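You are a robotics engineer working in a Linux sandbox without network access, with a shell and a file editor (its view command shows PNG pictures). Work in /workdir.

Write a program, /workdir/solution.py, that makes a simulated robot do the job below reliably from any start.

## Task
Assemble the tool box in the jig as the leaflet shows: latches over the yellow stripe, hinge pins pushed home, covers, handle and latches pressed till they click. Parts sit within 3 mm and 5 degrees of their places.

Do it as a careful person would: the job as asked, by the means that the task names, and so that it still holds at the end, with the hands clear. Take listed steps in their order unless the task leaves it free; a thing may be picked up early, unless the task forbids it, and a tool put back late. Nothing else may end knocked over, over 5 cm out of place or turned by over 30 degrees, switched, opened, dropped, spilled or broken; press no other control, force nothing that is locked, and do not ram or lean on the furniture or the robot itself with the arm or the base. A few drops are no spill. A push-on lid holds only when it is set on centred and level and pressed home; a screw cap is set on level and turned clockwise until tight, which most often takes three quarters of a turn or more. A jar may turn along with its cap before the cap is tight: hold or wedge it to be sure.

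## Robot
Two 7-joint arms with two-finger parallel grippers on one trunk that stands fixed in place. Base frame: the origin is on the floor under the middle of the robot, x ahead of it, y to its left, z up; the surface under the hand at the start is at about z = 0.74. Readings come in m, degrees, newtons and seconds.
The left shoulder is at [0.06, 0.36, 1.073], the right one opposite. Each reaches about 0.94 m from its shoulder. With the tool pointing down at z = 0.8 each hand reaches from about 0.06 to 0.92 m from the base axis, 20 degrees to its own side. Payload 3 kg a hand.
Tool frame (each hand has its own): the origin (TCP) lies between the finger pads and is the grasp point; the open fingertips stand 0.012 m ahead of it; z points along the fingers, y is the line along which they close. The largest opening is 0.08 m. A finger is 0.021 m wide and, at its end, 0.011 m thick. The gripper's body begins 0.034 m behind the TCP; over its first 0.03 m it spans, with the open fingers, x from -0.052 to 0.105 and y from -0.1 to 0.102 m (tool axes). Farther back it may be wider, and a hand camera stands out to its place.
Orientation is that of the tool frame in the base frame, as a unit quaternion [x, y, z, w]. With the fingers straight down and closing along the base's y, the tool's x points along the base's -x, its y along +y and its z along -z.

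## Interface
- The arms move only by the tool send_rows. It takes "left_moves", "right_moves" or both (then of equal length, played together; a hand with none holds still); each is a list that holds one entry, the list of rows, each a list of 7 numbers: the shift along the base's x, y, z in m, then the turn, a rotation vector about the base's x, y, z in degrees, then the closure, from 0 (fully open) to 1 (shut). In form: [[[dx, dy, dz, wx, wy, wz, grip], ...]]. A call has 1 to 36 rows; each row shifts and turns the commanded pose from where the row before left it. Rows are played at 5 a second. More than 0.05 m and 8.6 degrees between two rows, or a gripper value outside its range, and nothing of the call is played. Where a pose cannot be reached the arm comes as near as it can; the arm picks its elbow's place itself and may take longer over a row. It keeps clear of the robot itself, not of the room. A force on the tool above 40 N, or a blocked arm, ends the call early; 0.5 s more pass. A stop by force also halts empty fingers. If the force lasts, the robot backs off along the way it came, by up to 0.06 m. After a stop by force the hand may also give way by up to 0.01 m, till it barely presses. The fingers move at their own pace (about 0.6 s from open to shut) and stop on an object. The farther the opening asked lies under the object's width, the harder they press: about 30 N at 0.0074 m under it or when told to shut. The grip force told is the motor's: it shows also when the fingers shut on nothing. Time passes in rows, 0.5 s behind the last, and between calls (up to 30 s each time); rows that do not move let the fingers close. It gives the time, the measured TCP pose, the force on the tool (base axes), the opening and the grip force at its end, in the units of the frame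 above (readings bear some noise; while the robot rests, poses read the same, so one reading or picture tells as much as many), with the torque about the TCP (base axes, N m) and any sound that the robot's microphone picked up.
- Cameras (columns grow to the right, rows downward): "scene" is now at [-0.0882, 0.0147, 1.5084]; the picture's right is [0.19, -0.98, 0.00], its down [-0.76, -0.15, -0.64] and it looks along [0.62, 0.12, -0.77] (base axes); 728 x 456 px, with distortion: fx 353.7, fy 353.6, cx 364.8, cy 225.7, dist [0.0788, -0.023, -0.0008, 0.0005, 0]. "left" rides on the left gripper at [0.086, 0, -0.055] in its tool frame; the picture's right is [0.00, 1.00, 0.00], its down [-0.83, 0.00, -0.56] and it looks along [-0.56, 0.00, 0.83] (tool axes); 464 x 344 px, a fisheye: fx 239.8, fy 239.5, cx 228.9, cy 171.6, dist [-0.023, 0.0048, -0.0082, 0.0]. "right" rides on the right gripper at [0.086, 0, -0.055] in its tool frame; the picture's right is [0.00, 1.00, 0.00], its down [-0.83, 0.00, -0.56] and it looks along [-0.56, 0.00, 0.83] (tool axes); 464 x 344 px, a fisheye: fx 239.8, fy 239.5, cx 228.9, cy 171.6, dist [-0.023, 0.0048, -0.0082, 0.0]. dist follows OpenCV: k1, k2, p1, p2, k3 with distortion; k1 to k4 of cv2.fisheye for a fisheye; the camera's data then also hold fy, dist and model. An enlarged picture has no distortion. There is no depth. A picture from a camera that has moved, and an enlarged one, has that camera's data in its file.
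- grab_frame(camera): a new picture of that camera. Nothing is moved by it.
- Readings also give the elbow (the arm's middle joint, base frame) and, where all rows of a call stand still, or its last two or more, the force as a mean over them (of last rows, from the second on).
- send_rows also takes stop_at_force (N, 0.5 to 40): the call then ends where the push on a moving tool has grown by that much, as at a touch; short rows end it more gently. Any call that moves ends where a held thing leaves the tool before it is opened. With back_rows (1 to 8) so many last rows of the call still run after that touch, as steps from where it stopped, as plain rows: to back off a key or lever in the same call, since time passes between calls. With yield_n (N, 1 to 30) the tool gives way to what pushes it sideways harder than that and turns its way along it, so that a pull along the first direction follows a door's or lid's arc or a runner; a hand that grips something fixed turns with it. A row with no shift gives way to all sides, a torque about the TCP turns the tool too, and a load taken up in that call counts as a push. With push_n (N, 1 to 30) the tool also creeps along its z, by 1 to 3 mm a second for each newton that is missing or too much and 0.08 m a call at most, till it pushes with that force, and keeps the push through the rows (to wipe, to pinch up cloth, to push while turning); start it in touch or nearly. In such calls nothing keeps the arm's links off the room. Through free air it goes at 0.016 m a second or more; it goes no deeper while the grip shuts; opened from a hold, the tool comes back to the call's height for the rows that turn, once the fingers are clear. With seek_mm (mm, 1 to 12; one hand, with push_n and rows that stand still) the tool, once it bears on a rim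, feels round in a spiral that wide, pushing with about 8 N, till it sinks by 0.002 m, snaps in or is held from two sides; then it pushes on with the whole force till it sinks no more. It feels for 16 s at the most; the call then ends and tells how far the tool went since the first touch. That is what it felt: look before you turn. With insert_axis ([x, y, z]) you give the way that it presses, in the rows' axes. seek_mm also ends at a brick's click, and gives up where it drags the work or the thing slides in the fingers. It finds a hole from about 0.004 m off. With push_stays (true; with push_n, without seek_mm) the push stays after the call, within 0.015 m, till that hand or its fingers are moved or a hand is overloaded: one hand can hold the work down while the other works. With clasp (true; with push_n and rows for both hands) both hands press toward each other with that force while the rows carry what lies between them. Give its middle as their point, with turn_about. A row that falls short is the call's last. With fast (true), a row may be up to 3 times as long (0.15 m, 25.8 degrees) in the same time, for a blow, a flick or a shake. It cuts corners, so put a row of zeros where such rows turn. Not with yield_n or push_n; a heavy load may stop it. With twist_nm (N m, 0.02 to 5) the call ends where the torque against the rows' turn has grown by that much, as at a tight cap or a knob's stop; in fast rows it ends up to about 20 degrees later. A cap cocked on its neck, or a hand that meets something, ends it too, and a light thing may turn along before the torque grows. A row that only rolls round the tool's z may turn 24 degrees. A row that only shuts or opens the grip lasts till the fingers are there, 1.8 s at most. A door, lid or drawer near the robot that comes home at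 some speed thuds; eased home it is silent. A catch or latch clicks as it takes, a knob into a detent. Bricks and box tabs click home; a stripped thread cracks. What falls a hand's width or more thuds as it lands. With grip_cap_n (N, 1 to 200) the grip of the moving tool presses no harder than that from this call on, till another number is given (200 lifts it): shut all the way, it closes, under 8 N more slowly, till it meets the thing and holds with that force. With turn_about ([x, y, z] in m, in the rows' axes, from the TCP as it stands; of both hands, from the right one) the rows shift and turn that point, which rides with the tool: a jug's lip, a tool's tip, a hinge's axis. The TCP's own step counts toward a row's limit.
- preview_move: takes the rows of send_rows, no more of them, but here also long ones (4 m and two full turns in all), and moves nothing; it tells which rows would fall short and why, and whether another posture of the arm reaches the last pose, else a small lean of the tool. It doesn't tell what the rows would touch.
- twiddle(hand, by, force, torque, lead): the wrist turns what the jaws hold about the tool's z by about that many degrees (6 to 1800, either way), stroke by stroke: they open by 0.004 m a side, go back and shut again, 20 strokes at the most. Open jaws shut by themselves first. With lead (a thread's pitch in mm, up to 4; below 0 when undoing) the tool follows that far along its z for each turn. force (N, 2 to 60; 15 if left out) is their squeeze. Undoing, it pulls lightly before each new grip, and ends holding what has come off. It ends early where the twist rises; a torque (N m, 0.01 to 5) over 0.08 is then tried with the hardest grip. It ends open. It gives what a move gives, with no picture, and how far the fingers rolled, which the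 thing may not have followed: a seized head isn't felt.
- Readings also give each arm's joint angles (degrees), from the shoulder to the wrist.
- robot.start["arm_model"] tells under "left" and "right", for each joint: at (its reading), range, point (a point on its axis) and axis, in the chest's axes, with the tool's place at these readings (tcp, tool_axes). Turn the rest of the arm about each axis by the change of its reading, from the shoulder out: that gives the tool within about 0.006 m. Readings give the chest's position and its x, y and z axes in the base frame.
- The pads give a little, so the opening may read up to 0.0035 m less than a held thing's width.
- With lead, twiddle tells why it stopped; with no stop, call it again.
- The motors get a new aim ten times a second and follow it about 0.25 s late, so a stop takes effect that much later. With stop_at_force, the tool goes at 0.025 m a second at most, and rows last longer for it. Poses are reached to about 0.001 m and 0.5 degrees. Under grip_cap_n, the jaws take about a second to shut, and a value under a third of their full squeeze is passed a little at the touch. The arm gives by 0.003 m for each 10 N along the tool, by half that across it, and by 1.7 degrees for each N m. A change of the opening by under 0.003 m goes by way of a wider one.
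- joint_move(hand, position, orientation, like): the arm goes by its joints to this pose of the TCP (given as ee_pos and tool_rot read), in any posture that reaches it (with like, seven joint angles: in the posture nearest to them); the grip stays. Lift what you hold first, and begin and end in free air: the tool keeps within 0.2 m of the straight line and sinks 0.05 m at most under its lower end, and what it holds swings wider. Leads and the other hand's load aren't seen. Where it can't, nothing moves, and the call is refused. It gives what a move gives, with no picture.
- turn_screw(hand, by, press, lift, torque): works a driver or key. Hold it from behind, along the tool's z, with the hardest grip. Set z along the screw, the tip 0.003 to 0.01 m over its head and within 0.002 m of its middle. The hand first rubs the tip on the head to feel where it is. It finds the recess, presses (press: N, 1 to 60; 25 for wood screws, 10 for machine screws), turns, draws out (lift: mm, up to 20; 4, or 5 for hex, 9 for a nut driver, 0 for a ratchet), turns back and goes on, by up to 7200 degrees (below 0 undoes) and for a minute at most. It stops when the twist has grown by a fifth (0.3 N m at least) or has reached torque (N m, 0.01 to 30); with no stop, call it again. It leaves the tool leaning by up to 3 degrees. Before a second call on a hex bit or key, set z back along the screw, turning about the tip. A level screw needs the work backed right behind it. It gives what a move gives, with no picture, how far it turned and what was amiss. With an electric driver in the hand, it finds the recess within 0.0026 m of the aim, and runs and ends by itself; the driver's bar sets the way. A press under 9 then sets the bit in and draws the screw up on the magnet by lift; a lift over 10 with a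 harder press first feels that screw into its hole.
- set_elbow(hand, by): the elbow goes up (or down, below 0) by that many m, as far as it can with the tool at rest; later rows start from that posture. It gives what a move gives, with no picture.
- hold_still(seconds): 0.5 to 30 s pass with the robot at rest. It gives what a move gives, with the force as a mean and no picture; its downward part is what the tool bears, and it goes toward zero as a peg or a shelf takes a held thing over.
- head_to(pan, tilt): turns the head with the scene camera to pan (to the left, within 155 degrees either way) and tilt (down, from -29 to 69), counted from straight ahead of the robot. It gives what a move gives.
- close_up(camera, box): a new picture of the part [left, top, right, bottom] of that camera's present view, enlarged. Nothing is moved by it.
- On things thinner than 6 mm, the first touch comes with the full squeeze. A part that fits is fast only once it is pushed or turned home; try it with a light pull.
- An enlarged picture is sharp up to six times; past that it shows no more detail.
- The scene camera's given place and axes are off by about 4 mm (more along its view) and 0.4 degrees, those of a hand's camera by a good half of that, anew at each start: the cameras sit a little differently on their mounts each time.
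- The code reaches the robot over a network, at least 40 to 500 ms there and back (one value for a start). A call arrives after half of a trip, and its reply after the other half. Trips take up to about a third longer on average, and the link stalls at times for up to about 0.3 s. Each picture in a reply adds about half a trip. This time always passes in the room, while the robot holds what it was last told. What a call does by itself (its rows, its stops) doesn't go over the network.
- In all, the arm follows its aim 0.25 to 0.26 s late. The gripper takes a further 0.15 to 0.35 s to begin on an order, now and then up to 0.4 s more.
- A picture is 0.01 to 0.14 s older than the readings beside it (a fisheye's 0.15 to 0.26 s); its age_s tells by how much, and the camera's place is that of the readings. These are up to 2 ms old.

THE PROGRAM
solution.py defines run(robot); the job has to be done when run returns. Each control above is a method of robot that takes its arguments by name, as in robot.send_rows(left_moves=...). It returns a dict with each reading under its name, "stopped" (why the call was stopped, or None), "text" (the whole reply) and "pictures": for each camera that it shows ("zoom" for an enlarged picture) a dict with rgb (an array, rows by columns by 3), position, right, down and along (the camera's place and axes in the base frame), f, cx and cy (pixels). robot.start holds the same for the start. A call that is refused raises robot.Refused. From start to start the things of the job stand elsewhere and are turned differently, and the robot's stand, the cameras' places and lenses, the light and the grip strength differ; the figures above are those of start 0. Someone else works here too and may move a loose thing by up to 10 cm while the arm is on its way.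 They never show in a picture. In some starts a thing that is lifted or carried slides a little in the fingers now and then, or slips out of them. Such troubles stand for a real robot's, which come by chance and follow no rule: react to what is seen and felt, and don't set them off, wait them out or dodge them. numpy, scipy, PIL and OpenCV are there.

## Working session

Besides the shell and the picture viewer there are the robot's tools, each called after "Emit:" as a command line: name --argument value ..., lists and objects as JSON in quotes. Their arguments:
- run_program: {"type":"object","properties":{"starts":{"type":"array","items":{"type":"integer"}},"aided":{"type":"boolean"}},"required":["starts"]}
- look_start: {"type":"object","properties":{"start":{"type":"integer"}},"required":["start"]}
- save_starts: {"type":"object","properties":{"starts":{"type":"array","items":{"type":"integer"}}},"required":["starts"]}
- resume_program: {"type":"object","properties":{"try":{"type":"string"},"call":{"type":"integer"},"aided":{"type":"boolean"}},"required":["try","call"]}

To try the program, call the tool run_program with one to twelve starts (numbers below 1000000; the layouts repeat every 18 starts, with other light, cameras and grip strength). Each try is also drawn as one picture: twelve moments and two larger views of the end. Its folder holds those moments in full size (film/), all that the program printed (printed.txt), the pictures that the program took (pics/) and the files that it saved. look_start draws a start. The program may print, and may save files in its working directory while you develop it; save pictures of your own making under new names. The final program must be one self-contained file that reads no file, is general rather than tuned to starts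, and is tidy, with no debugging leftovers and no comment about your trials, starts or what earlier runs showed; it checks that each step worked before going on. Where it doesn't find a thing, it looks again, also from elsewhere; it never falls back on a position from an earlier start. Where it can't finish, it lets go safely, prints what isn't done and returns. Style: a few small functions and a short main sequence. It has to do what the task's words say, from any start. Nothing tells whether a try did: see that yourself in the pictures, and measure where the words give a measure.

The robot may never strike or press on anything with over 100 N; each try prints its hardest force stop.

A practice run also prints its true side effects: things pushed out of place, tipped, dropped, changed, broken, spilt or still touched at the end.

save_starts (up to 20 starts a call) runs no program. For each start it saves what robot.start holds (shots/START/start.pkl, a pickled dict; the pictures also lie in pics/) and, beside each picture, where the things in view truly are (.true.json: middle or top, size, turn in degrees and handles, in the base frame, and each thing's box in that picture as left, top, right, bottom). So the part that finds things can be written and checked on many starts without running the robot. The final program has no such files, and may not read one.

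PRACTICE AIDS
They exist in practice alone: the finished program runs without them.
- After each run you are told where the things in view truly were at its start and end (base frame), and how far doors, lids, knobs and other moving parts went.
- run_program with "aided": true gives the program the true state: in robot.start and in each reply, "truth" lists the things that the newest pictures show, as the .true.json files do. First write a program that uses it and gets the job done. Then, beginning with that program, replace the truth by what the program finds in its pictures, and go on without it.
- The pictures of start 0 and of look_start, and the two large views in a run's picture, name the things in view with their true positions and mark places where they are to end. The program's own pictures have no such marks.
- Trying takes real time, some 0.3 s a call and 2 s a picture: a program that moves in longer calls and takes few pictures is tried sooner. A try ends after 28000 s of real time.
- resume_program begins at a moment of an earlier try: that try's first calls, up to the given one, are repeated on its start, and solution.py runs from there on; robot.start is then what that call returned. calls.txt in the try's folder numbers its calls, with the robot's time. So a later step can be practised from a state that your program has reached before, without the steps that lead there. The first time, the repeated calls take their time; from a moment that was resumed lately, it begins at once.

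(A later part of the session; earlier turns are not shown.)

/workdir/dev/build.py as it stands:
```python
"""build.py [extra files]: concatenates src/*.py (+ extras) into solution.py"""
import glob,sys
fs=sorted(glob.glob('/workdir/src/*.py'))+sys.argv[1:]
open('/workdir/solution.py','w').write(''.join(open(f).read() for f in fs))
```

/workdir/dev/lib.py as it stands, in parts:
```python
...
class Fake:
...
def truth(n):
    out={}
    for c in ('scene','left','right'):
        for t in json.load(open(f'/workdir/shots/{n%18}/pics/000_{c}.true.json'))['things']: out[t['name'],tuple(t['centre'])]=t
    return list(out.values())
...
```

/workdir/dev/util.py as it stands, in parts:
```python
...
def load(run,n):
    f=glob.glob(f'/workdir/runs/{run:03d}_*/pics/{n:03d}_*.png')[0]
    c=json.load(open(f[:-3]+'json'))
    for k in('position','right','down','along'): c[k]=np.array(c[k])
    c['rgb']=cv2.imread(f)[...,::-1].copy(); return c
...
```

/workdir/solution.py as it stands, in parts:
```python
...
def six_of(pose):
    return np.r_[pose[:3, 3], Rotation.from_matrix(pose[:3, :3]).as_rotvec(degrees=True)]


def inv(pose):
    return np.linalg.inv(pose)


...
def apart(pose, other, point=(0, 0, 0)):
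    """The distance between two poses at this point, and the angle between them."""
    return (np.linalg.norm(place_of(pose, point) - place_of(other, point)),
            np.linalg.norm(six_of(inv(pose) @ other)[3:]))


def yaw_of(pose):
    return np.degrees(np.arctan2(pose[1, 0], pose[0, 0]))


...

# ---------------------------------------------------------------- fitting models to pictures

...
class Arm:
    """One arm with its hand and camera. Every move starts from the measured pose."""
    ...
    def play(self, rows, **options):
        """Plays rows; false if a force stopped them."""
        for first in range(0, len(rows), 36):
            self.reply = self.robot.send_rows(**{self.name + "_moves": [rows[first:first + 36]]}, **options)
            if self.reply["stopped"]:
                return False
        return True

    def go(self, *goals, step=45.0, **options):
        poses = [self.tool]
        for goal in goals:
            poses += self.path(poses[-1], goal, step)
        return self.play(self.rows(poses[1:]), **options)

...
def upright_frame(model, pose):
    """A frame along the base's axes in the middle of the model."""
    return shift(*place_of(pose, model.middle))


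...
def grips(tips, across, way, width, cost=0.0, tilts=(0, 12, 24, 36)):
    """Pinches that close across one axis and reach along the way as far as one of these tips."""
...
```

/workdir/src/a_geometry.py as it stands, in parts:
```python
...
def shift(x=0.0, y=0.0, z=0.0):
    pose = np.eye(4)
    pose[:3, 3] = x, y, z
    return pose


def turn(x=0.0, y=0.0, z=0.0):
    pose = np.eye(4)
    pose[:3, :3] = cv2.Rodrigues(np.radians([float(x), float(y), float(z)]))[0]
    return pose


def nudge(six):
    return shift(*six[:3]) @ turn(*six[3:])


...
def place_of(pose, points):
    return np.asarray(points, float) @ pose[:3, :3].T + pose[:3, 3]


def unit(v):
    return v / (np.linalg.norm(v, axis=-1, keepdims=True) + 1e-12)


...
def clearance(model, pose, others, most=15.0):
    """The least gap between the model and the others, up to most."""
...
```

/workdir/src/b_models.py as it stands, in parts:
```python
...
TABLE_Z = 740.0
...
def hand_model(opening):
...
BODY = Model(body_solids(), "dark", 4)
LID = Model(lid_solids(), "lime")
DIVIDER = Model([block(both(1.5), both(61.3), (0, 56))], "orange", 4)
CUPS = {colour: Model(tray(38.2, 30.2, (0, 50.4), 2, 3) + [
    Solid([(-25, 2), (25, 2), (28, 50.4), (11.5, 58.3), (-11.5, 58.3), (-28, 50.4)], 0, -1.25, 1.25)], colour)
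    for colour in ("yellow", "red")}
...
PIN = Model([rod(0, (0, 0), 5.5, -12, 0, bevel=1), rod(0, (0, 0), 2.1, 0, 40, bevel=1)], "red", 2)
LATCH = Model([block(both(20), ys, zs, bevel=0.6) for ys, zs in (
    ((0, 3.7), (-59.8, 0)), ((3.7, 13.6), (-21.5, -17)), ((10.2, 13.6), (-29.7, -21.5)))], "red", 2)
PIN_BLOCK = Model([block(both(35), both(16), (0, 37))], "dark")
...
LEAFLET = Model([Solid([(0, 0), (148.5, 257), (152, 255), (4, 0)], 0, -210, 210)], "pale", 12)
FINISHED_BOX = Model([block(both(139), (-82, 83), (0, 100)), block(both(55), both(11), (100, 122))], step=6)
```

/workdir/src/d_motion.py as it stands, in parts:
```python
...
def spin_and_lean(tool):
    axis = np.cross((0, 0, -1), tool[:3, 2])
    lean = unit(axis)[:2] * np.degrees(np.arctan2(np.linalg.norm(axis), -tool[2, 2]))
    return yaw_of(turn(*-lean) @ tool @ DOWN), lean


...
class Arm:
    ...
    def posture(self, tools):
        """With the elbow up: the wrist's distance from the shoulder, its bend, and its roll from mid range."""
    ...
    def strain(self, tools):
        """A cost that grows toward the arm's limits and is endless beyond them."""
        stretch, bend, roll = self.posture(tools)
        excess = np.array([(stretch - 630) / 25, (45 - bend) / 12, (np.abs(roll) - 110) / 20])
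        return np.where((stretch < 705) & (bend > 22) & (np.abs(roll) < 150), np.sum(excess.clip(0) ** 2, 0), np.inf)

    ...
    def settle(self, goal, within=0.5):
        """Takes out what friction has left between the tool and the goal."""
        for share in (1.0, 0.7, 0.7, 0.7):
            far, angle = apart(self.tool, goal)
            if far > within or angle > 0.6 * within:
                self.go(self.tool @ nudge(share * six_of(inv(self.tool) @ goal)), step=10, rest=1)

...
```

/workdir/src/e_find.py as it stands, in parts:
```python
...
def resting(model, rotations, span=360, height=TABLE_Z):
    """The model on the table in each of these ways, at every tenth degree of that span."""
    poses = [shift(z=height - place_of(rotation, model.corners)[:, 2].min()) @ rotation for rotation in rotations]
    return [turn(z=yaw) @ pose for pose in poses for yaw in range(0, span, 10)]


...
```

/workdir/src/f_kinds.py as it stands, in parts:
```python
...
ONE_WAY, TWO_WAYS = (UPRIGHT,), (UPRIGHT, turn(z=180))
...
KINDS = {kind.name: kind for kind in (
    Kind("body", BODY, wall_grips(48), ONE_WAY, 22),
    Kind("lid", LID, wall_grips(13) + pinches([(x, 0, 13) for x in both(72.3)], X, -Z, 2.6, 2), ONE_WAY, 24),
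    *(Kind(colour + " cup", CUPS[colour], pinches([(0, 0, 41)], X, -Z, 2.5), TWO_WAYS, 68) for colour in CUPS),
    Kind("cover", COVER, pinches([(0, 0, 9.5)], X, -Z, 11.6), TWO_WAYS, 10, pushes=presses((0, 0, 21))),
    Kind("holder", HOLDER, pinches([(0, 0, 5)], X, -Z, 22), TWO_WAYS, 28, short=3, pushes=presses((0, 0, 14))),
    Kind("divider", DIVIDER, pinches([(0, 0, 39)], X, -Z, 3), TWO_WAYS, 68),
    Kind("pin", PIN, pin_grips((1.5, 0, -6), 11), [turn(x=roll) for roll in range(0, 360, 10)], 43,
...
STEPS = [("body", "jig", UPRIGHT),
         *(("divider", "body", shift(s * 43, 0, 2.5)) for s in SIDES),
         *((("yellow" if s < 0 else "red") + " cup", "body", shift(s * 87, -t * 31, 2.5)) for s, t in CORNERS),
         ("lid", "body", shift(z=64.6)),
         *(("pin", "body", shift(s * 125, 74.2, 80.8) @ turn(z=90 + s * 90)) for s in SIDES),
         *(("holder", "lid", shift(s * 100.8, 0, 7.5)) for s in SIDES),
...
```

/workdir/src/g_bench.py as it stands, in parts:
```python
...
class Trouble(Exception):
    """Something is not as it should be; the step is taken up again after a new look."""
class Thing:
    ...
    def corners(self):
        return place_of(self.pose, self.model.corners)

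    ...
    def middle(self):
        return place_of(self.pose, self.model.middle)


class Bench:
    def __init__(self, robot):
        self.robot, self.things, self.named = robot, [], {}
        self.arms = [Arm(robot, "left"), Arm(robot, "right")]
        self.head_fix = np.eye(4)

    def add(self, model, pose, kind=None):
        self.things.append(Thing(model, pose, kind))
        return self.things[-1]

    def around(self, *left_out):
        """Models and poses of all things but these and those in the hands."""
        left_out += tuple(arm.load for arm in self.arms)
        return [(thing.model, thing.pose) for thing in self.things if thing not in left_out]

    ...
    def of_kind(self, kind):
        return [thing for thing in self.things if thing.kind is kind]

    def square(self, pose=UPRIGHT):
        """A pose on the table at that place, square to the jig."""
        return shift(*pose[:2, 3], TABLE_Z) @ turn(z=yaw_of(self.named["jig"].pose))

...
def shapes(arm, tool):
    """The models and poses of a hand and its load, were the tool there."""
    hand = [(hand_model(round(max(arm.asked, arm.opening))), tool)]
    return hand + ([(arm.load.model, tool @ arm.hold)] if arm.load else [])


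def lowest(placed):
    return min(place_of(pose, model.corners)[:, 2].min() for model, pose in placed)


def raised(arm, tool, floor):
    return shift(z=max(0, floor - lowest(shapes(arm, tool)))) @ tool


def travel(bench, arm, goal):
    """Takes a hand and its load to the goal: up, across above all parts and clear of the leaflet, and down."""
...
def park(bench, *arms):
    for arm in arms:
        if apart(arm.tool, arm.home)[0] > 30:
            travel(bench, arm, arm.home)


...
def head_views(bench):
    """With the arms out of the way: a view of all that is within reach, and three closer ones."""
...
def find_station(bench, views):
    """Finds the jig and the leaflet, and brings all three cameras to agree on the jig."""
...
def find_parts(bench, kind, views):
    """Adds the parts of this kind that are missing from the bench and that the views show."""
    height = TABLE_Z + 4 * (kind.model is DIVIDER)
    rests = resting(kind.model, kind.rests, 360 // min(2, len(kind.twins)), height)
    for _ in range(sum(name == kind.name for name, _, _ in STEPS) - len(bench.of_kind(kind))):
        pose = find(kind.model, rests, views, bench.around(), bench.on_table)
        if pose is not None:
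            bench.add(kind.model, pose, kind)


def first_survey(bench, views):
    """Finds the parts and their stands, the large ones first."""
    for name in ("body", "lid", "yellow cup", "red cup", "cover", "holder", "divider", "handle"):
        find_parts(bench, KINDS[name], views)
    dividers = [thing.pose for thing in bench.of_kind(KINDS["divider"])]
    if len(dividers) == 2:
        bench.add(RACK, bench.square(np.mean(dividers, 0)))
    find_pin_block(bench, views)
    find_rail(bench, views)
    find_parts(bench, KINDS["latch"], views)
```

```bash
cd /workdir; cat > src/h_plan.py <<'E'


# ---------------------------------------------------------------- choosing arms, grips and ways

Hold = namedtuple("Hold", "cost arm grip pose")
Way = namedtuple("Way", "cost put meeting", defaults=[None])
Route = namedtuple("Route", "cost pick way stopover", defaults=[False])
NO_ROUTE = Route(np.inf, None, None)
DETOUR_COST = 9.0


def cheapest(options, default=None):
    return min(options, key=lambda option: option[0], default=default)


def crowding(grip, pose, others, sweep):
    """A cost for how near the open hand comes to the table and to other things, there and along the sweep."""
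    hand, tool = hand_model(round(grip.width + 6 * (grip.width > 0))), pose @ grip.tool
    if lowest([(hand, tool)]) < TABLE_Z + 0.7:
        return np.inf
    gap = min(clearance(hand, shift(*k * sweep) @ tool, others, 8) for k in ((0, 0.5, 1) if sweep.any() else (0,)))
    return (8 - gap) ** 2 / 12 if gap > 0.4 else np.inf


def holds(bench, grips, poses, others=None, sweep=np.zeros(3)):
    """For each arm and grip, the cheapest hold on a part at one of these poses."""
    best, tools = {}, np.array(poses)[:, None] @ np.array([grip.tool for grip in grips])
    costs = np.array([arm.strain(tools) for arm in bench.arms]) + (1 + tools[..., 2, 2]) * 4
    costs[:, tools[..., 2, 2] > -0.6] = np.inf
    for p, g in np.argwhere(np.isfinite(costs).any(0)):
        crowd = 0 if others is None else crowding(grips[g], poses[p], others, sweep)
        for arm, cost in zip(bench.arms, costs[:, p, g] + crowd + grips[g].cost / 2):
            if cost < best.get((arm, g), (np.inf,))[0]:
                best[arm, g] = Hold(cost, arm, grips[g], poses[p])
    return best


def way_out(bench, part):
    """The pull that frees a part before it can be lifted."""
    stands = [(model, pose) for model, pose in bench.around() if model is PIN_BLOCK]
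    stuck = part.model is PIN and clearance(PIN, part.pose, stands) < -3
    return -43 * part.pose[:3, 0] * stuck


def picks(bench, part, others):
    poses = [part.pose @ twin for twin in part.kind.twins]
    return holds(bench, part.kind.grips, poses, others + [(part.model, part.pose)] * (part.model in (BODY, LID)),
                 way_out(bench, part))


def puts(bench, part, place):
    """Holds with which the part can be let go at its place."""
    kind, back = part.kind, shift(*-part.kind.short * part.kind.way)
    return holds(bench, kind.grips, [place @ back @ twin for twin in kind.twins], bench.around(part))


def meeting_place(bench, giver, grip, put):
    """The cost and the part's pose for passing it from hand to hand, over the table in front of the jig."""
    first, second = grip.tool[:3, 2], put.grip.tool[:3, 2]
    hands = hand_model(round(grip.width + 10)), hand_model(round(put.grip.width + 14))
    if first @ second > 0.2 or clearance(hands[0], grip.tool, [(hands[1], put.grip.tool)]) < 7:
        return np.inf, None
    level = Rotation.align_vectors([-Z, -giver.side * Y], [unit(first + second), unit(first - second)])[0]
    level, jig = nudge(np.r_[0, 0, 0, level.as_rotvec(degrees=True)]), bench.named["jig"].pose
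    poses = np.array([shift(jig[0, 3] - 175, y, TABLE_Z + 170) @ turn(z=yaw) @ turn(x=tilt) @ level
                      for y, yaw, tilt in product((-60, 0, 60), (-30, -15, 0, 15, 30), (-15, 0, 15))])
    costs = giver.strain(poses @ grip.tool) + put.arm.strain(poses @ put.grip.tool)
    return costs.min(), poses[np.argmin(costs)]


def ways_on(bench, kind, ends):
    """For each arm and grip, the cheapest way to one of these ends: straight, or through the other hand."""
    ways = {key: Way(put.cost, put) for key, put in ends.items()}
    for arm, (g, grip) in product(bench.arms, enumerate(kind.grips)):
        for put in sorted((put for put in ends.values() if put.arm is not arm), key=lambda put: put.cost)[:5]:
            if (arm, g) not in ends and grip.tool[:3, 2] @ put.grip.tool[:3, 2] < 0.2:
                cost, pose = meeting_place(bench, arm, grip, put)
                way = Way(put.cost + grip.cost / 2 + cost + 2, put, pose)
                ways[arm, g] = cheapest([ways.get((arm, g), way), way])
    return ways


def best_route(starts, ways):
    return cheapest([Route(pick.cost + ways[key].cost, pick, ways[key]) for key, pick in starts.items() if key in ways], NO_ROUTE)


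def free_spots(bench, part):
    """Costs and poses for laying the part down among the other things, away from the box."""
    outline = cv2.convexHull(np.float32(bench.outline))
    grid = np.array([(x, y, 0.0) for x in range(300, 1000, 25) for y in range(-600, 601, 25)])
    room = np.array([cv2.pointPolygonTest(outline, point[:2], True) + 35 for point in grid])
    for model, pose in bench.around(part) + [(FINISHED_BOX, bench.named["jig"].pose @ shift(z=-40))]:
        footprint = cv2.convexHull(np.float32(place_of(pose, model.corners)[:, :2]))
        room = np.minimum(room, [-cv2.pointPolygonTest(footprint, point[:2], True) for point in grid])
    rest = cheapest([(-rotation[2, :3] @ part.pose[2, :3], rotation) for rotation in part.kind.rests])[1]
    poses = [shift(*-place_of(pose, part.model.middle)[:2]) @ pose for pose in resting(part.model, [rest])[::3]]
    spare, spots = room - np.sort(part.model.half)[1:] @ (0.4, 1), []
    order = np.argsort(np.abs(grid[:, 1]) / 4 - np.minimum(spare, 50))
    for k in order[spare[order] > 10]:
        if len(spots) < 14 and all(np.linalg.norm(grid[k] - other) > 60 for _, other in spots):
            spots.append((max(0, 50 - spare[k]) / 10, grid[k]))
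    return [(cost, shift(*spot) @ pose) for cost, spot in spots for pose in poses]


def stopover(bench, part, starts, ways=None):
    """The cheapest route that lays the part down on a free spot, from where it can go on by one of the ways."""
    def by(cost, pose, others):
        there = holds(bench, part.kind.grips, [pose], others)
        first = best_route(starts, {key: Way(put.cost, put) for key, put in there.items()})
        onward = 0 if ways is None else best_route(there, ways).cost
        return first._replace(cost=DETOUR_COST + cost + first.cost + onward, stopover=True)
    rough = sorted(free_spots(bench, part) if starts else [], key=lambda spot: by(*spot, None).cost)
    others = bench.around(part) + [(FINISHED_BOX, bench.named["jig"].pose)]
    return cheapest([by(*spot, others) for spot in rough[:8]], NO_ROUTE)


def plan(bench, parts, place):
    """The part that is best brought to the place, and its route."""
    ways = ways_on(bench, parts[0].kind, puts(bench, parts[0], place))
    starts = {part: picks(bench, part, bench.around(part)) for part in parts}
    routes = [(best_route(starts[part], ways), part) for part in parts]
    if min(route.cost for route, _ in routes) > DETOUR_COST + 6 and parts[0].kind.rests:
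        routes += [(stopover(bench, part, starts[part], ways), part) for part in parts]
    return min(routes, key=lambda pair: pair[0].cost + np.linalg.norm(pair[1].middle - place[:3, 3]) / 300)
E
python - <<'E'
s=open('src/g_bench.py').read()
s=s.replace('''    find_parts(bench, KINDS["latch"], views)
''','''    find_parts(bench, KINDS["latch"], views)
    bench.outline = np.vstack([thing.corners[:, :2] for thing in bench.things if thing.model is not LEAFLET])
''').replace("self.head_fix = np.eye(4)","self.head_fix, self.outline = np.eye(4), None")
s=s.replace('''    height = TABLE_Z + 4 * (kind.model is DIVIDER)
    rests = resting(kind.model, kind.rests, 360 // min(2, len(kind.twins)), height)
''','''    rests = resting(kind.model, kind.rests, 360 // min(2, len(kind.twins)))
    if kind.model is DIVIDER:
        rests += [shift(z=4) @ bench.square()]
    if kind.model is LATCH:
        rests += [shift(z=66.4) @ bench.square() @ twin for twin in TWO_WAYS]
''')
open('src/g_bench.py','w').write(s)
s=open('src/f_kinds.py').read()
s=s.replace("X, -Z, 3), TWO_WAYS, 68),","X, -Z, 3), TWO_WAYS, 68, rests=()),")
open('src/f_kinds.py','w').write(s)
E
cat > /tmp/p.py <<'E'
exec(open('/workdir/dev/lib.py').read())
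B={**pickle.load(open('/tmp/benches0.pkl','rb')),**pickle.load(open('/tmp/benches5.pkl','rb'))}
def bench_of(n):
    b=Bench(Fake(n))
    if n in B:
        for nm,p,k in B[n]: b.add(CUPS[nm] if nm in CUPS else globals()[nm],p,KINDS.get(k))
    else:
        T=truth(n); d=[t for t in T if t['name']=='divider']
        j=shift(round(d[0]['centre'][0]*1000+177),round(np.mean([t['centre'][1] for t in d])*1000-165),0)
        for nm,p,k in B[0]:
            if k in(None,'pin','divider'): b.add(globals()[nm],j@shift(-615,-100)@p,KINDS.get(k))
        c=0
        for t in sorted(T,key=lambda t:t['centre'][0]):
            k={'body':'body','lid':'lid','cup':'cup','holder':'holder','cover':'cover','latch':'latch'}.get(t['name'].split()[-1])
            if not k: continue
            if k=='cup': k=('yellow cup','red cup')[c//2]; c+=1
            K=KINDS[k]; p=turn(z=t['yaw'])@resting(K.model,K.rests)[0]
            b.add(K.model,shift(*np.array(t['centre'][:2])*1000-place_of(p,K.model.middle)[:2])@p,K)
    b.named['jig']=b.things[0]
    b.outline=np.vstack([t.corners[:,:2] for t in b.things if t.model is not LEAFLET])
    return b
def desc(h):
    t=h.pose@h.grip.tool; sp,le=spin_and_lean(t)
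    return '%s%.0f(%d,%d,%d)'%(h.arm.name[0],h.cost,np.linalg.norm(le),h.arm.posture(t)[0],h.arm.posture(t)[2])
if __name__=='__main__':
  for n in map(int,sys.argv[1:]):
    b=bench_of(n); line=f'{n}:'; t0=time.time()
    for name,par,slot in STEPS:
        K=KINDS[name]; place=b.named[par].pose@slot
        for rep in range(3):
            parts=[t for t in b.of_kind(K) if t.loose]
            if not parts: break
            r,part=plan(b,parts,place)
            if not np.isfinite(r.cost): line+=f' {name[:3]}:NONE(picks {[len(picks(b,p,b.around(p))) for p in parts]} puts {len(puts(b,part,place))})'; break
            if r.cost>5: line+=f' {name[:3]}:{desc(r.pick)}'+('~' if r.way.meeting is not None else '>')+desc(r.way.put)+('@%d,%d'%tuple(r.way.put.pose[:2,3]) if r.stopover else '')+'=%d'%r.cost
            if not r.stopover: break
            part.pose=r.way.put.pose
        if parts:
            part.pose=place; part.loose=False; b.named[name]=part
            if K.pushes:
                h=cheapest(holds(b,K.pushes,[place@t for t in K.twins],b.around(part)).values())
                if h is None or h.cost>4: line+=' push:'+(desc(h) if h else 'NONE')
    print(line,'t=%d'%(time.time()-t0),flush=True)
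E
(python /tmp/p.py 0 1 2 3 4 5 6 7 8 > /tmp/o1 2>&1 & python /tmp/p.py 9 10 11 12 13 14 15 16 17 > /tmp/o2 2>&1; wait); cat /tmp/o1 /tmp/o2
```

```text
0: yel:l2(24,314,19)>l1(23,628,104)@750,425=13 pin:l7(30,371,-19)>l5(23,552,112)=12 pin:r4(9,592,-108)>r4(0,617,18)=7 hol:NONE(picks [22, 20] puts 0) hol:NONE(picks [20] puts 0) lat:r6(11,425,-72)>r1(11,578,-8)@649,-210=24 lat:r0(11,585,102)~l6(35,423,94)=8 lat:NONE(picks [0] puts 17) t=22
1: bod:l13(24,703,92)>l2(23,583,-58)=15 red:l1(24,609,42)>l4(23,662,-91)=5 lid:r3(12,626,28)>r4(11,677,18)=7 pin:l5(9,479,86)>l6(9,666,-34)=11 pin:r5(25,635,-124)>r11(30,680,53)=16 push:r6(23,679,31) hol:NONE(picks [22, 18] puts 0) hol:NONE(picks [18] puts 0) han:NONE(picks [0] puts 14) lat:l2(36,620,7)~r10(35,672,-140)=14 lat:l3(0,508,46)>l0(0,628,-118)@524,-135=19 lat:r1(23,520,105)~l4(23,593,133)=7 t=17
2: pin:l6(9,420,103)>l4(0,578,-25)=9 pin:r4(19,541,-111)>r4(0,578,25)=7 hol:NONE(picks [0, 22] puts 0) hol:NONE(picks [22] puts 0) han:NONE(picks [0] puts 24) lat:NONE(picks [0, 0] puts 18) lat:NONE(picks [0] puts 18) t=16
3: red:l1(23,567,44)>l5(23,672,-81)=5 lid:r8(23,674,-111)>r5(23,676,41)=13 pin:NONE(picks [0, 0] puts 7) pin:NONE(picks [0] puts 7) hol:NONE(picks [0, 12] puts 0) hol:NONE(picks [12] puts 0) lat:l2(11,608,103)~r5(35,588,-122)=9 lat:NONE(picks [0] puts 17) t=16
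4: pin:l5(9,456,104)>l4(0,596,-21)=9 pin:r4(19,502,-110)>r4(9,600,32)=7 hol:NONE(picks [8, 16] puts 0) hol:NONE(picks [16] puts 0) han:NONE(picks [0] puts 24) lat:l2(12,560,77)>l1(11,582,28)@660,249=22 lat:l1(23,587,-92)~r5(23,492,48)=9 lat:l2(23,521,-3)>l2(23,600,11)@649,260=22 lat:l0(11,579,-106)~r3(11,467,4)=9 t=19
5: bod:l6(0,630,-149)>l0(0,564,-11)=6 pin:l5(9,454,99)>l4(0,626,-27)=9 pin:r4(9,539,-102)>r4(0,626,27)=7 hol:NONE(picks [12, 10] puts 0) hol:NONE(picks [10] puts 0) han:NONE(picks [0] puts 24) lat:l4(12,571,-8)~r6(35,551,-117)=11 lat:r5(0,530,-81)>r1(0,624,95)@764,-224=24 lat:r2(11,599,22)~l6(35,551,117)=9 t=16
6: pin:l4(9,488,100)>l4(0,642,-23)=8 pin:r4(19,533,-106)>r4(0,612,31)=7 hol:NONE(picks [16, 4] puts 0) hol:NONE(picks [4] puts 0) han:NONE(picks [0] puts 24) lat:l3(11,595,116)>l2(11,612,-128)@700,245=23 lat:l1(23,574,-74)~r4(23,530,45)=9 lat:NONE(picks [0] puts 17) t=17
7: pin:l7(9,387,102)>l4(9,600,-32)=10 pin:r4(9,550,-107)>r4(0,596,21)=7 hol:NONE(picks [6, 18] puts 0) hol:NONE(picks [18] puts 0) han:NONE(picks [0] puts 24) lat:r1(0,570,0)>r0(0,620,-114)@735,-224=19 lat:r0(11,638,78)~l6(35,434,96)=8 lat:r4(36,424,-18)>r3(35,433,-70)@449,-189=26 lat:l0(11,608,-68)~r3(11,523,-1)=9 t=19
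8: red:l3(36,616,-130)>l13(35,694,110)=15 lid:r12(0,674,-59)>r7(0,654,116)=18 pin:l4(9,530,90)>l10(9,688,-26)=13 pin:r4(23,606,-110)>r8(15,680,40)=12 hol:NONE(picks [22, 12] puts 0) hol:NONE(picks [12] puts 0) cov:r1(24,537,-42)>r6(23,688,86)=7 han:NONE(picks [0] puts 20) lat:l2(0,645,66)>l2(0,585,18)@710,299=20 lat:l0(11,610,-84)~r5(35,626,-127)=7 lat:NONE(picks [0] puts 16) t=18
9: bod:l4(11,584,115)>l2(11,665,-36)=6 pin:l6(9,437,90)>l5(0,651,-35)=10 pin:r4(15,624,-113)>r6(15,662,31)=10 hol:NONE(picks [0, 16] puts 0) hol:NONE(picks [16] puts 0) cov:l6(11,691,-61)>l0(11,632,56)=6 lat:l0(11,591,5)>l0(11,626,-39)@499,-189=18 lat:l0(11,641,-69)~r7(35,637,-135)=9 lat:l4(11,512,65)>l1(11,640,-13)@499,-160=22 lat:r1(23,490,108)~l5(23,550,131)=7 t=21
10: bod:l3(11,598,-57)>l4(11,680,-19)=6 yel:l1(23,454,7)>l5(23,673,-90)=6 red:l0(11,563,58)>l0(11,500,57)@575,200=12 red:l0(11,550,36)>l0(11,486,38)@550,175=11 pin:l6(30,544,129)>l11(30,681,-53)=16 push:l6(23,679,-31) pin:r4(9,517,-89)>r6(9,666,34)=10 hol:NONE(picks [10, 10] puts 0) hol:NONE(picks [10] puts 0) lat:l3(11,540,-60)~r4(23,593,-133)=9 lat:r4(35,621,-99)>r3(35,645,-110)@524,185=26 lat:l1(11,472,-103)~r3(23,600,7)=9 t=19
11: yel:l3(11,369,-96)>l2(11,570,-122)=5 pin:l7(30,371,-19)>l5(23,552,112)=12 pin:r4(9,592,-108)>r4(0,617,18)=7 hol:NONE(picks [12, 16] puts 0) hol:NONE(picks [16] puts 0) lat:l1(23,406,-113)~r3(11,597,7)=9 lat:l9(0,485,125)>l1(0,618,38)@449,-214=28 lat:l0(11,627,-66)~r3(11,556,-3)=9 t=17
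12: bod:l3(11,565,11)>l4(11,590,145)=6 pin:l7(9,386,102)>l4(9,600,-32)=10 pin:r4(9,550,-107)>r4(0,596,21)=7 hol:NONE(picks [10, 2] puts 0) hol:NONE(picks [2] puts 0) lat:r1(11,507,96)~l6(35,434,96)=9 lat:l2(11,612,128)~r3(11,524,-1)=11 t=15
13: lid:r5(0,648,127)>r1(0,646,8)=6 pin:l5(9,462,92)>l5(9,627,-28)=9 pin:r4(9,609,-100)>r6(9,657,20)=9 hol:NONE(picks [22, 22] puts 0) hol:NONE(picks [22] puts 0) cov:r1(23,543,-53)>r5(23,681,79)=6 lat:l5(35,456,18)~r3(23,620,31)=12 lat:r4(11,523,41)~l5(35,567,117)=10 t=13
14: red:r5(11,685,-93)>r2(11,597,-69)=7 pin:l4(9,523,96)>l6(9,657,-20)=9 pin:r4(19,565,-103)>r5(9,627,28)=8 hol:NONE(picks [8, 6] puts 0) hol:NONE(picks [6] puts 0) lat:NONE(picks [0, 0] puts 17) lat:NONE(picks [0] puts 16) t=13
15: pin:l4(9,487,100)>l4(0,642,-23)=8 pin:r4(19,532,-107)>r4(0,612,31)=7 hol:NONE(picks [18, 16] puts 0) hol:NONE(picks [16] puts 0) lat:l3(35,479,8)~r4(23,530,45)=10 lat:NONE(picks [0] puts 17) t=14
16: bod:l9(0,654,39)>l7(0,648,-108)=16 red:r3(11,673,-110)>r3(11,582,-64)=5 red:l1(23,564,39)>l7(23,689,-73)=7 pin:l5(15,534,115)>l6(15,662,-31)=11 pin:r4(9,504,-95)>r5(0,651,35)=9 hol:NONE(picks [10, 0] puts 0) hol:NONE(picks [0] puts 0) lat:l2(11,505,-111)~r5(23,550,-130)=8 lat:r3(0,564,41)>r1(0,632,-37)@474,214=21 lat:r0(11,642,66)~l7(35,637,135)=9 t=12
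17: bod:l5(0,657,-135)>l0(0,593,-7)=5 pin:l4(9,488,100)>l4(0,643,-23)=8 pin:r4(19,532,-107)>r4(0,612,31)=7 hol:NONE(picks [14, 8] puts 0) hol:NONE(picks [8] puts 0) lat:r1(23,501,113)~l4(0,536,-12)=11 lat:NONE(picks [0] puts 17) t=14
```

```bash
cd /workdir; python - <<'E'
s=open('src/h_plan.py').read()
s=s.replace("product((-60, 0, 60), (-30, -15, 0, 15, 30), (-15, 0, 15))])","product((-60, 0, 60), range(-60, 61, 15), (-20, -10, 0, 10, 20))])")
s=s.replace("key=lambda put: put.cost)[:5]:","key=lambda put: put.cost)[:6]:")
s+='''

def in_the_way(bench, parts):
    """A loose part that keeps the hands from one of these parts."""
    for part, other in product(parts, bench.things):
        near = np.linalg.norm(other.middle - part.middle) < 150 + other.model.radius
        if other.loose and other is not part and near and picks(bench, part, bench.around(part, other)):
            if picks(bench, other, bench.around(other)):
                return other
    return None


def too_near_the_jig(bench):
    """The loose parts that the box would cover or put out of reach."""
    box = [(FINISHED_BOX, bench.named["jig"].pose)]
    stands = [(thing.model, thing.pose) for thing in bench.things if thing.kind is None]
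    near = [part for part in bench.things if part.loose and part.kind.rests and part.model not in (BODY, PIN)
            and clearance(part.model, part.pose, box, 130) < 130]
    return [part for part in near if clearance(part.model, part.pose, box) < 6
            or cheapest(picks(bench, part, stands + box).values(), (np.inf,))[0] > 9 + cheapest(picks(bench, part, stands).values(), (np.inf,))[0]]
'''
open('src/h_plan.py','w').write(s)
s=open('src/f_kinds.py').read()
s=s.replace("TWO_WAYS, 28, short=3,","TWO_WAYS, 28, short=7,")
open('src/f_kinds.py','w').write(s)
E
cat > src/i_work.py <<'E'


# ---------------------------------------------------------------- taking, passing and fitting parts

SEEN = 0.4


def inspect(bench, arm, part):
    """Fits a loose part, and the things beside it, in a picture from the hand above it."""
    view = arm.look(np.vstack([part.corners, arm.tool[:3, 3] * (1, 1, 0) + (0, 0, TABLE_Z) + 35 * np.array([X, -X, Y, -Y])]))
    others = bench.around(part)
    found = fit(part.model, part.pose, [view], (3, 3, 0.3, 0.2, 0.2, 4), others, upright_frame(part.model, part.pose))
    if found.outline < SEEN:
        raise Trouble("the %s is not where it was" % part.kind.name)
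    part.pose = found.pose


def hover_over(arm, part, tool):
    return shift(z=max(TABLE_Z + 72, part.corners[:, 2].max() + 25) - place_of(tool, 12 * Z)[2]) @ tool


def close_on(arm, part, grip):
    """Shuts the fingers, which centres the part between them."""
    error = six_of(inv(arm.tool) @ part.pose @ grip.tool) * (1, 0, 1, 0, 1, 0)
    arm.grip(0)
    if abs(arm.opening + 1 - grip.width) > 4:
        raise Trouble("the fingers did not close on the %s" % part.kind.name)
    arm.load, arm.hold = part, nudge(error) @ inv(grip.tool)


def pick(bench, part, hold):
    """Takes the part that lies under the hand, and lifts it."""
    arm, tool, pull = hold.arm, hold.pose @ hold.grip.tool, way_out(bench, part)
    arm.settle(hover_over(arm, part, tool), 1.5)
    if not arm.go(shift(z=2) @ tool, step=5, stop_at_force=7):
        raise Trouble("the fingers met something beside the %s" % part.kind.name)
    arm.settle(tool)
    was, part.pose = part.pose, hold.pose
    close_on(arm, part, hold.grip)
    freed = shift(*pull) @ arm.tool
    if not arm.go(freed, shift(z=10) @ freed, step=6) or not arm.go(raised(arm, arm.tool, TABLE_Z + 105)):
        raise Trouble("the %s did not come up" % part.kind.name)


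def check_load(bench, arm, view):
    """Fits the part between the fingers, where it may have slid."""
    part = arm.load
    for spread in ((1.5, 0.4, 1.5, 1.5, 2, 0.7), (6, 0.4, 6, 3, 9, 1.5)):
        found = fit(part.model, arm.tool @ arm.hold, [view], spread, bench.around(), arm.tool)
        if found.outline > SEEN:
            arm.hold = inv(arm.tool) @ found.pose
            return
    raise Trouble("the %s is not between the fingers as it was" % part.kind.name)


def let_go(bench, arm, width, away=Z):
    """Opens the fingers a little and draws the hand away."""
    part, arm.load = arm.load, None
    part.pose = arm.tool @ arm.hold
    arm.grip(width + 7)
    arm.go(shift(*15 * away) @ arm.tool, step=6)


def set_down(bench, hold):
    """Lays the part in the hand on the table."""
    arm, part = hold.arm, hold.arm.load
    travel(bench, arm, raised(arm, hold.pose @ inv(arm.hold), TABLE_Z + 30))
    check_load(bench, arm, arm.look(place_of(arm.tool @ arm.hold, part.model.corners)))
    arm.go(shift(z=-2) @ hold.pose @ inv(arm.hold), step=4, stop_at_force=4)
    let_go(bench, arm, hold.grip.width)
    part.pose = hold.pose


def hand_over(bench, giver, width, way):
    """Passes the part to the other hand."""
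    part, taker, grip = giver.load, way.put.arm, way.put.grip
    travel(bench, giver, way.meeting @ inv(giver.hold))
    check_load(bench, giver, giver.look(place_of(giver.tool @ giver.hold, part.model.corners)))
    part.pose, taker.asked = giver.tool @ giver.hold, grip.width + 12
    travel(bench, taker, part.pose @ grip.tool @ shift(z=-130))
    taker.go(part.pose @ grip.tool @ shift(z=-35), step=25, rest=2)
    found = fit(part.model, part.pose, [taker.look(part.corners)], (1.5, 1.5, 1.5, 1, 1, 1), shapes(giver, giver.tool)[:1])
    if found.outline > SEEN:
        part.pose = found.pose
    taker.settle(part.pose @ grip.tool @ shift(z=-20), 1)
    if not taker.go(part.pose @ grip.tool, step=5, stop_at_force=5):
        raise Trouble("the hands met in passing the %s" % part.kind.name)
    taker.settle(part.pose @ grip.tool)
    close_on(taker, part, grip)
    let_go(bench, giver, width + 4, -giver.tool[:3, 2])
    giver.go(giver.tool @ shift(z=-110))
    park(bench, giver)


def insert(bench, hold, parent, slot):
    """Lines the part in the hand up with its place and slides it in."""
    arm, part = hold.arm, hold.arm.load
    kind, twin = part.kind, inv(parent.pose @ slot @ shift(*-part.kind.short * part.kind.way)) @ hold.pose
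    twin = min(kind.twins, key=lambda other: apart(other, twin)[1])

    def tool_at(before):
        return parent.pose @ slot @ shift(*-before * kind.way) @ twin @ inv(arm.hold)

    travel(bench, arm, shift(z=25 if kind.way[2] == 0 else 0) @ tool_at(kind.lead + 12))
    for attempt in range(3):
        arm.go(tool_at(kind.lead + 8), step=8, rest=2, stop_at_force=6)
        view = arm.look(np.vstack([place_of(pose, part.model.corners) for pose in (arm.tool @ arm.hold, parent.pose @ slot)]))
        check_load(bench, arm, view)
        found = fit(parent.model, parent.pose, [view], (0.7, 0.7, 0.3, 0.1, 0.1, 0.3), bench.around(parent) + shapes(arm, arm.tool)[1:])
        if parent.kind and found.outline + found.inner > SEEN:
            parent.pose = found.pose
        arm.settle(tool_at(kind.lead + 4), 0.4)
        arm.go(tool_at(kind.short - 1.5 * (not kind.short)), step=4, stop_at_force=6)
        left = (inv(parent.pose @ slot) @ arm.tool @ arm.hold)[:3, 3] @ -kind.way - kind.short
        if left < (kind.lead - kind.short) / 2 if kind.pushes else left < 1.5:
            let_go(bench, arm, hold.grip.width)
            return
    raise Trouble("the %s does not go in" % kind.name)


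def push_home(bench, part, place):
    """Presses the part in with shut fingers."""
    kind, back = part.kind, -place[:3, :3] @ part.kind.way
    options = holds(bench, kind.pushes, [place @ twin for twin in kind.twins], bench.around(part)).values()
    hold = min(options, key=lambda hold: hold.cost + sum(apart(hold.arm.tool, hold.pose @ hold.grip.tool)) / 20)
    arm, tool, out = hold.arm, hold.pose @ hold.grip.tool, (part.pose - place)[:3, 3] @ back
    before = shift(*(out + 6) * back) @ tool
    arm.go(shift(z=max(0, 12 + before[2, 3] - arm.tool[2, 3])) @ arm.tool)
    park(bench, bench.other(arm))
    arm.asked = 0
    travel(bench, arm, shift(z=12) @ before)
    arm.grip(0)
    arm.settle(before)
    arm.go(shift(*-14 * back) @ tool, step=3, stop_at_force=25)
    part.pose = shift(*((arm.tool - tool)[:3, 3] @ back) * back) @ place
    arm.go(shift(*6 * back) @ arm.tool, step=6)


def verify(bench, arm, part, place):
    """Looks whether the part sits in its place."""
    arm.go(shift(z=45) @ arm.tool, rest=2)
    found = fit(part.model, part.pose, [arm.look(part.corners)], (1.5, 1.5, 1.5, 1, 1, 1), bench.around(part))
    if found.outline + found.inner > SEEN:
        part.pose = found.pose
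    far, angle = min(apart(part.pose, place @ twin, part.model.middle)[::-1] for twin in part.kind.twins)[::-1]
    if far > 2.5 or angle > 6:
        raise Trouble("the %s does not sit in its place" % part.kind.name)


def take(bench, choose):
    """Plans, looks at the chosen part from close by, plans anew if it lies otherwise, and takes it."""
    seen = None
    for _ in range(4):
        route, part = choose()
        if route.cost == np.inf:
            return route, part
        arm, tool = route.pick.arm, route.pick.pose @ route.pick.grip.tool
        if seen is part and apart(arm.tool, hover_over(arm, part, tool)) < (10, 0) and apart(arm.tool, tool)[1] < 8:
            break
        park(bench, bench.other(arm))
        arm.asked = route.pick.grip.width + 12
        travel(bench, arm, hover_over(arm, part, tool))
        inspect(bench, arm, part)
        seen = part
    pick(bench, part, route.pick)
    return route, part


def set_aside(bench, part):
    route, _ = take(bench, lambda: (stopover(bench, part, picks(bench, part, bench.around(part))), part))
    if route.cost == np.inf:
        raise Trouble("the %s cannot be moved" % part.kind.name)
    set_down(bench, route.way.put)


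def assemble(bench, kind, parent, slot):
    """Brings a part of this kind to its place, by way of the table or the other hand if need be."""
    parts = [part for part in bench.of_kind(kind) if part.loose]
    for _ in range(5):
        route, part = take(bench, lambda: plan(bench, parts, parent.pose @ slot))
        if route.cost == np.inf:
            other = in_the_way(bench, parts)
            if other is None:
                raise Trouble("no %s can be gripped" % kind.name)
            set_aside(bench, other)
            continue
        if route.way.meeting is not None:
            hand_over(bench, route.pick.arm, route.pick.grip.width, route.way)
        if route.stopover:
            set_down(bench, route.way.put)
            continue
        insert(bench, route.way.put, parent, slot)
        arm = route.way.put.arm
        if kind.pushes:
            push_home(bench, part, parent.pose @ slot)
        verify(bench, min(bench.arms, key=lambda arm: np.linalg.norm(arm.tool[:3, 3] - part.middle)), part, parent.pose @ slot)
        part.loose = False
        bench.named[kind.name] = part
        return
    raise Trouble("the %s could not be brought to its place" % kind.name)
E
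cat > src/j_main.py <<'E'


# ---------------------------------------------------------------- the job


def prepare(bench):
    views = head_views(bench)
    find_station(bench, views)
    first_survey(bench, views)


def run(robot):
    bench = Bench(robot)
    prepare(bench)
    for part in too_near_the_jig(bench):
        set_aside(bench, part)
    for name, parent, slot in STEPS:
        assemble(bench, KINDS[name], bench.named[parent], slot)
    park(bench, *bench.arms)
E
cat > dev/x_trace.py <<'E'


# ---- development tracing (not part of the final program)
import time, pickle, traceback, os
np.set_printoptions(precision=1, suppress=True, linewidth=220)
DEV = {'calls': 0, 't': 0.0, 'pic': 0, 'bench': None, 't0': time.time(), 'robot': None}
NAMES = {id(v): k for k, v in list(globals().items()) if isinstance(v, Model)}
NAMES.update({id(v): k for k, v in CUPS.items()})
def log(*a):
    with open('log.txt', 'a') as f: print('%3d %6.1f' % (DEV['calls'], DEV['t']), *a, file=f)
def _short(x):
    if isinstance(x, Thing): return '%s@%s' % (NAMES[id(x.model)], x.middle.round())
    if isinstance(x, (Arm, Kind)): return x.name
    if isinstance(x, Hold):
        t = x.pose @ x.grip.tool; s, l = spin_and_lean(t)
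        return 'Hold(%s c%.1f w%.0f at %s spin %d lean %s post %s)' % (x.arm.name, x.cost, x.grip.width, t[:3, 3].round(), s, l.round(), np.round(x.arm.posture(t)))
    if isinstance(x, Way): return 'Way(%s meet %s)' % (_short(x.put), None if x.meeting is None else six_of(x.meeting).round())
    if isinstance(x, np.ndarray) and x.shape == (4, 4): return str(six_of(x).round())
    if isinstance(x, (Bench, list)) or callable(x): return ''
    return str(x)
class Spy:
    def __init__(s, robot): s.r, s.start, s.Refused = robot, robot.start, robot.Refused
    def __getattr__(s, name):
        def call(**k):
            r = getattr(s.r, name)(**k); DEV['calls'] += 1; DEV['t'] = r.get('t', DEV['t'])
            DEV['reply'] = r
            if name == 'send_rows':
                h = 'left' if 'left_moves' in k else 'right'
                odd = [l for l in r['text'].split('\n') if not l.startswith(('t:', 'left_', 'right_', 'chest', 'head', 'stops so far', 'stopped', 'left joints', 'right joints'))]
                if r['stopped'] or odd or DEV.get('all'):
                    log('   !', h, (r['stopped'] or '')[:90], odd, 'at', np.array(r[h + '_ee_pos']) * 1000, 'F', r[h + '_force'], 'w', round(r[h + '_width'] * 1000, 1))
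            return r
        return call
def _wrap(name):
    inner = globals()[name]
    def f(*a, **k):
        log(name, *[_short(x) for x in a]); return inner(*a, **k)
    globals()[name] = f
for _n in DEV.get('wrap', 'pick set_down hand_over insert push_home set_aside in_the_way'.split()): _wrap(_n)
_fit = fit
def fit(model, pose, views, spread, others=(), frame=None):
    r = _fit(model, pose, views, spread, others, frame)
    if views[0].tool is not None:
        fr = pose @ shift(*model.middle) if frame is None else frame
        log('   fit', NAMES[id(model)], 'pic', getattr(views[0], 'n', '?'), 'd', six_of(inv(fr) @ r.pose @ inv(pose) @ fr), 'q %.2f %.2f' % r[1:], 'mid', place_of(r.pose, model.middle), 'yaw %.1f' % yaw_of(r.pose))
        if hasattr(views[0], 'n'):
            with open('fits.pkl', 'ab') as f:
                pickle.dump((views[0].n, NAMES[id(model)], pose, spread, [(NAMES.get(id(m), 'hand'), p) for m, p in others], frame, r.pose, views[0].pose, views[0].tool, views[0].opening, views[0].f), f)
    return r
_look = Arm.look
def look(self, points):
    v = _look(self, points); v.n = DEV['pic'] = DEV['calls']
    return v
Arm.look = look
_close_on = close_on
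def close_on(arm, part, grip):
    try: _close_on(arm, part, grip)
    finally: log('   closed', round(arm.opening, 1), 'of', grip.width, 'F', arm.force)
_let_go = let_go
def let_go(bench, arm, *a):
    p = arm.tool @ arm.hold
    log('   let go', six_of(inv(bench.named['jig'].pose) @ p), 'F', arm.force); _let_go(bench, arm, *a)
_calibrate = calibrate
def calibrate(bench):
    old = [a.mount for a in bench.arms]; _calibrate(bench)
    log('calibrated', [(six_of(inv(m) @ a.mount).round(2).tolist(), round(a.zoom, 4)) for m, a in zip(old, bench.arms)], six_of(bench.named['jig'].pose).round(2).tolist())
def dump(bench, tag):
    state = dict(things=[(NAMES[id(t.model)], t.pose, t.kind and t.kind.name, t.loose) for t in bench.things],
                 named={k: bench.things.index(t) for k, t in bench.named.items()}, fix=bench.head_fix, outline=bench.outline,
                 arms=[(a.mount, a.zoom, a.asked) for a in bench.arms], calls=DEV['calls'], lens={k: {q: w for q, w in v.items() if q != 'rgb'} for k, v in bench.robot.start['pictures'].items()})
    with open('states.pkl', 'ab') as f: pickle.dump((tag, state), f)
_assemble = assemble
def assemble(bench, kind, parent, slot):
    log('=== assemble', kind.name, slot[:3, 3], 'real %d' % (time.time() - DEV['t0'])); dump(bench, kind.name)
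    _assemble(bench, kind, parent, slot)
_run = run
def run(robot):
    try: _run(Spy(robot))
    except Exception as e:
        log(traceback.format_exc()[-900:]); print('EXC', DEV['calls'], repr(e))
    log('END real %d' % (time.time() - DEV['t0']))
E
python dev/build.py dev/x_trace.py; python -c "
import solution"
```

```text
(no output)
```

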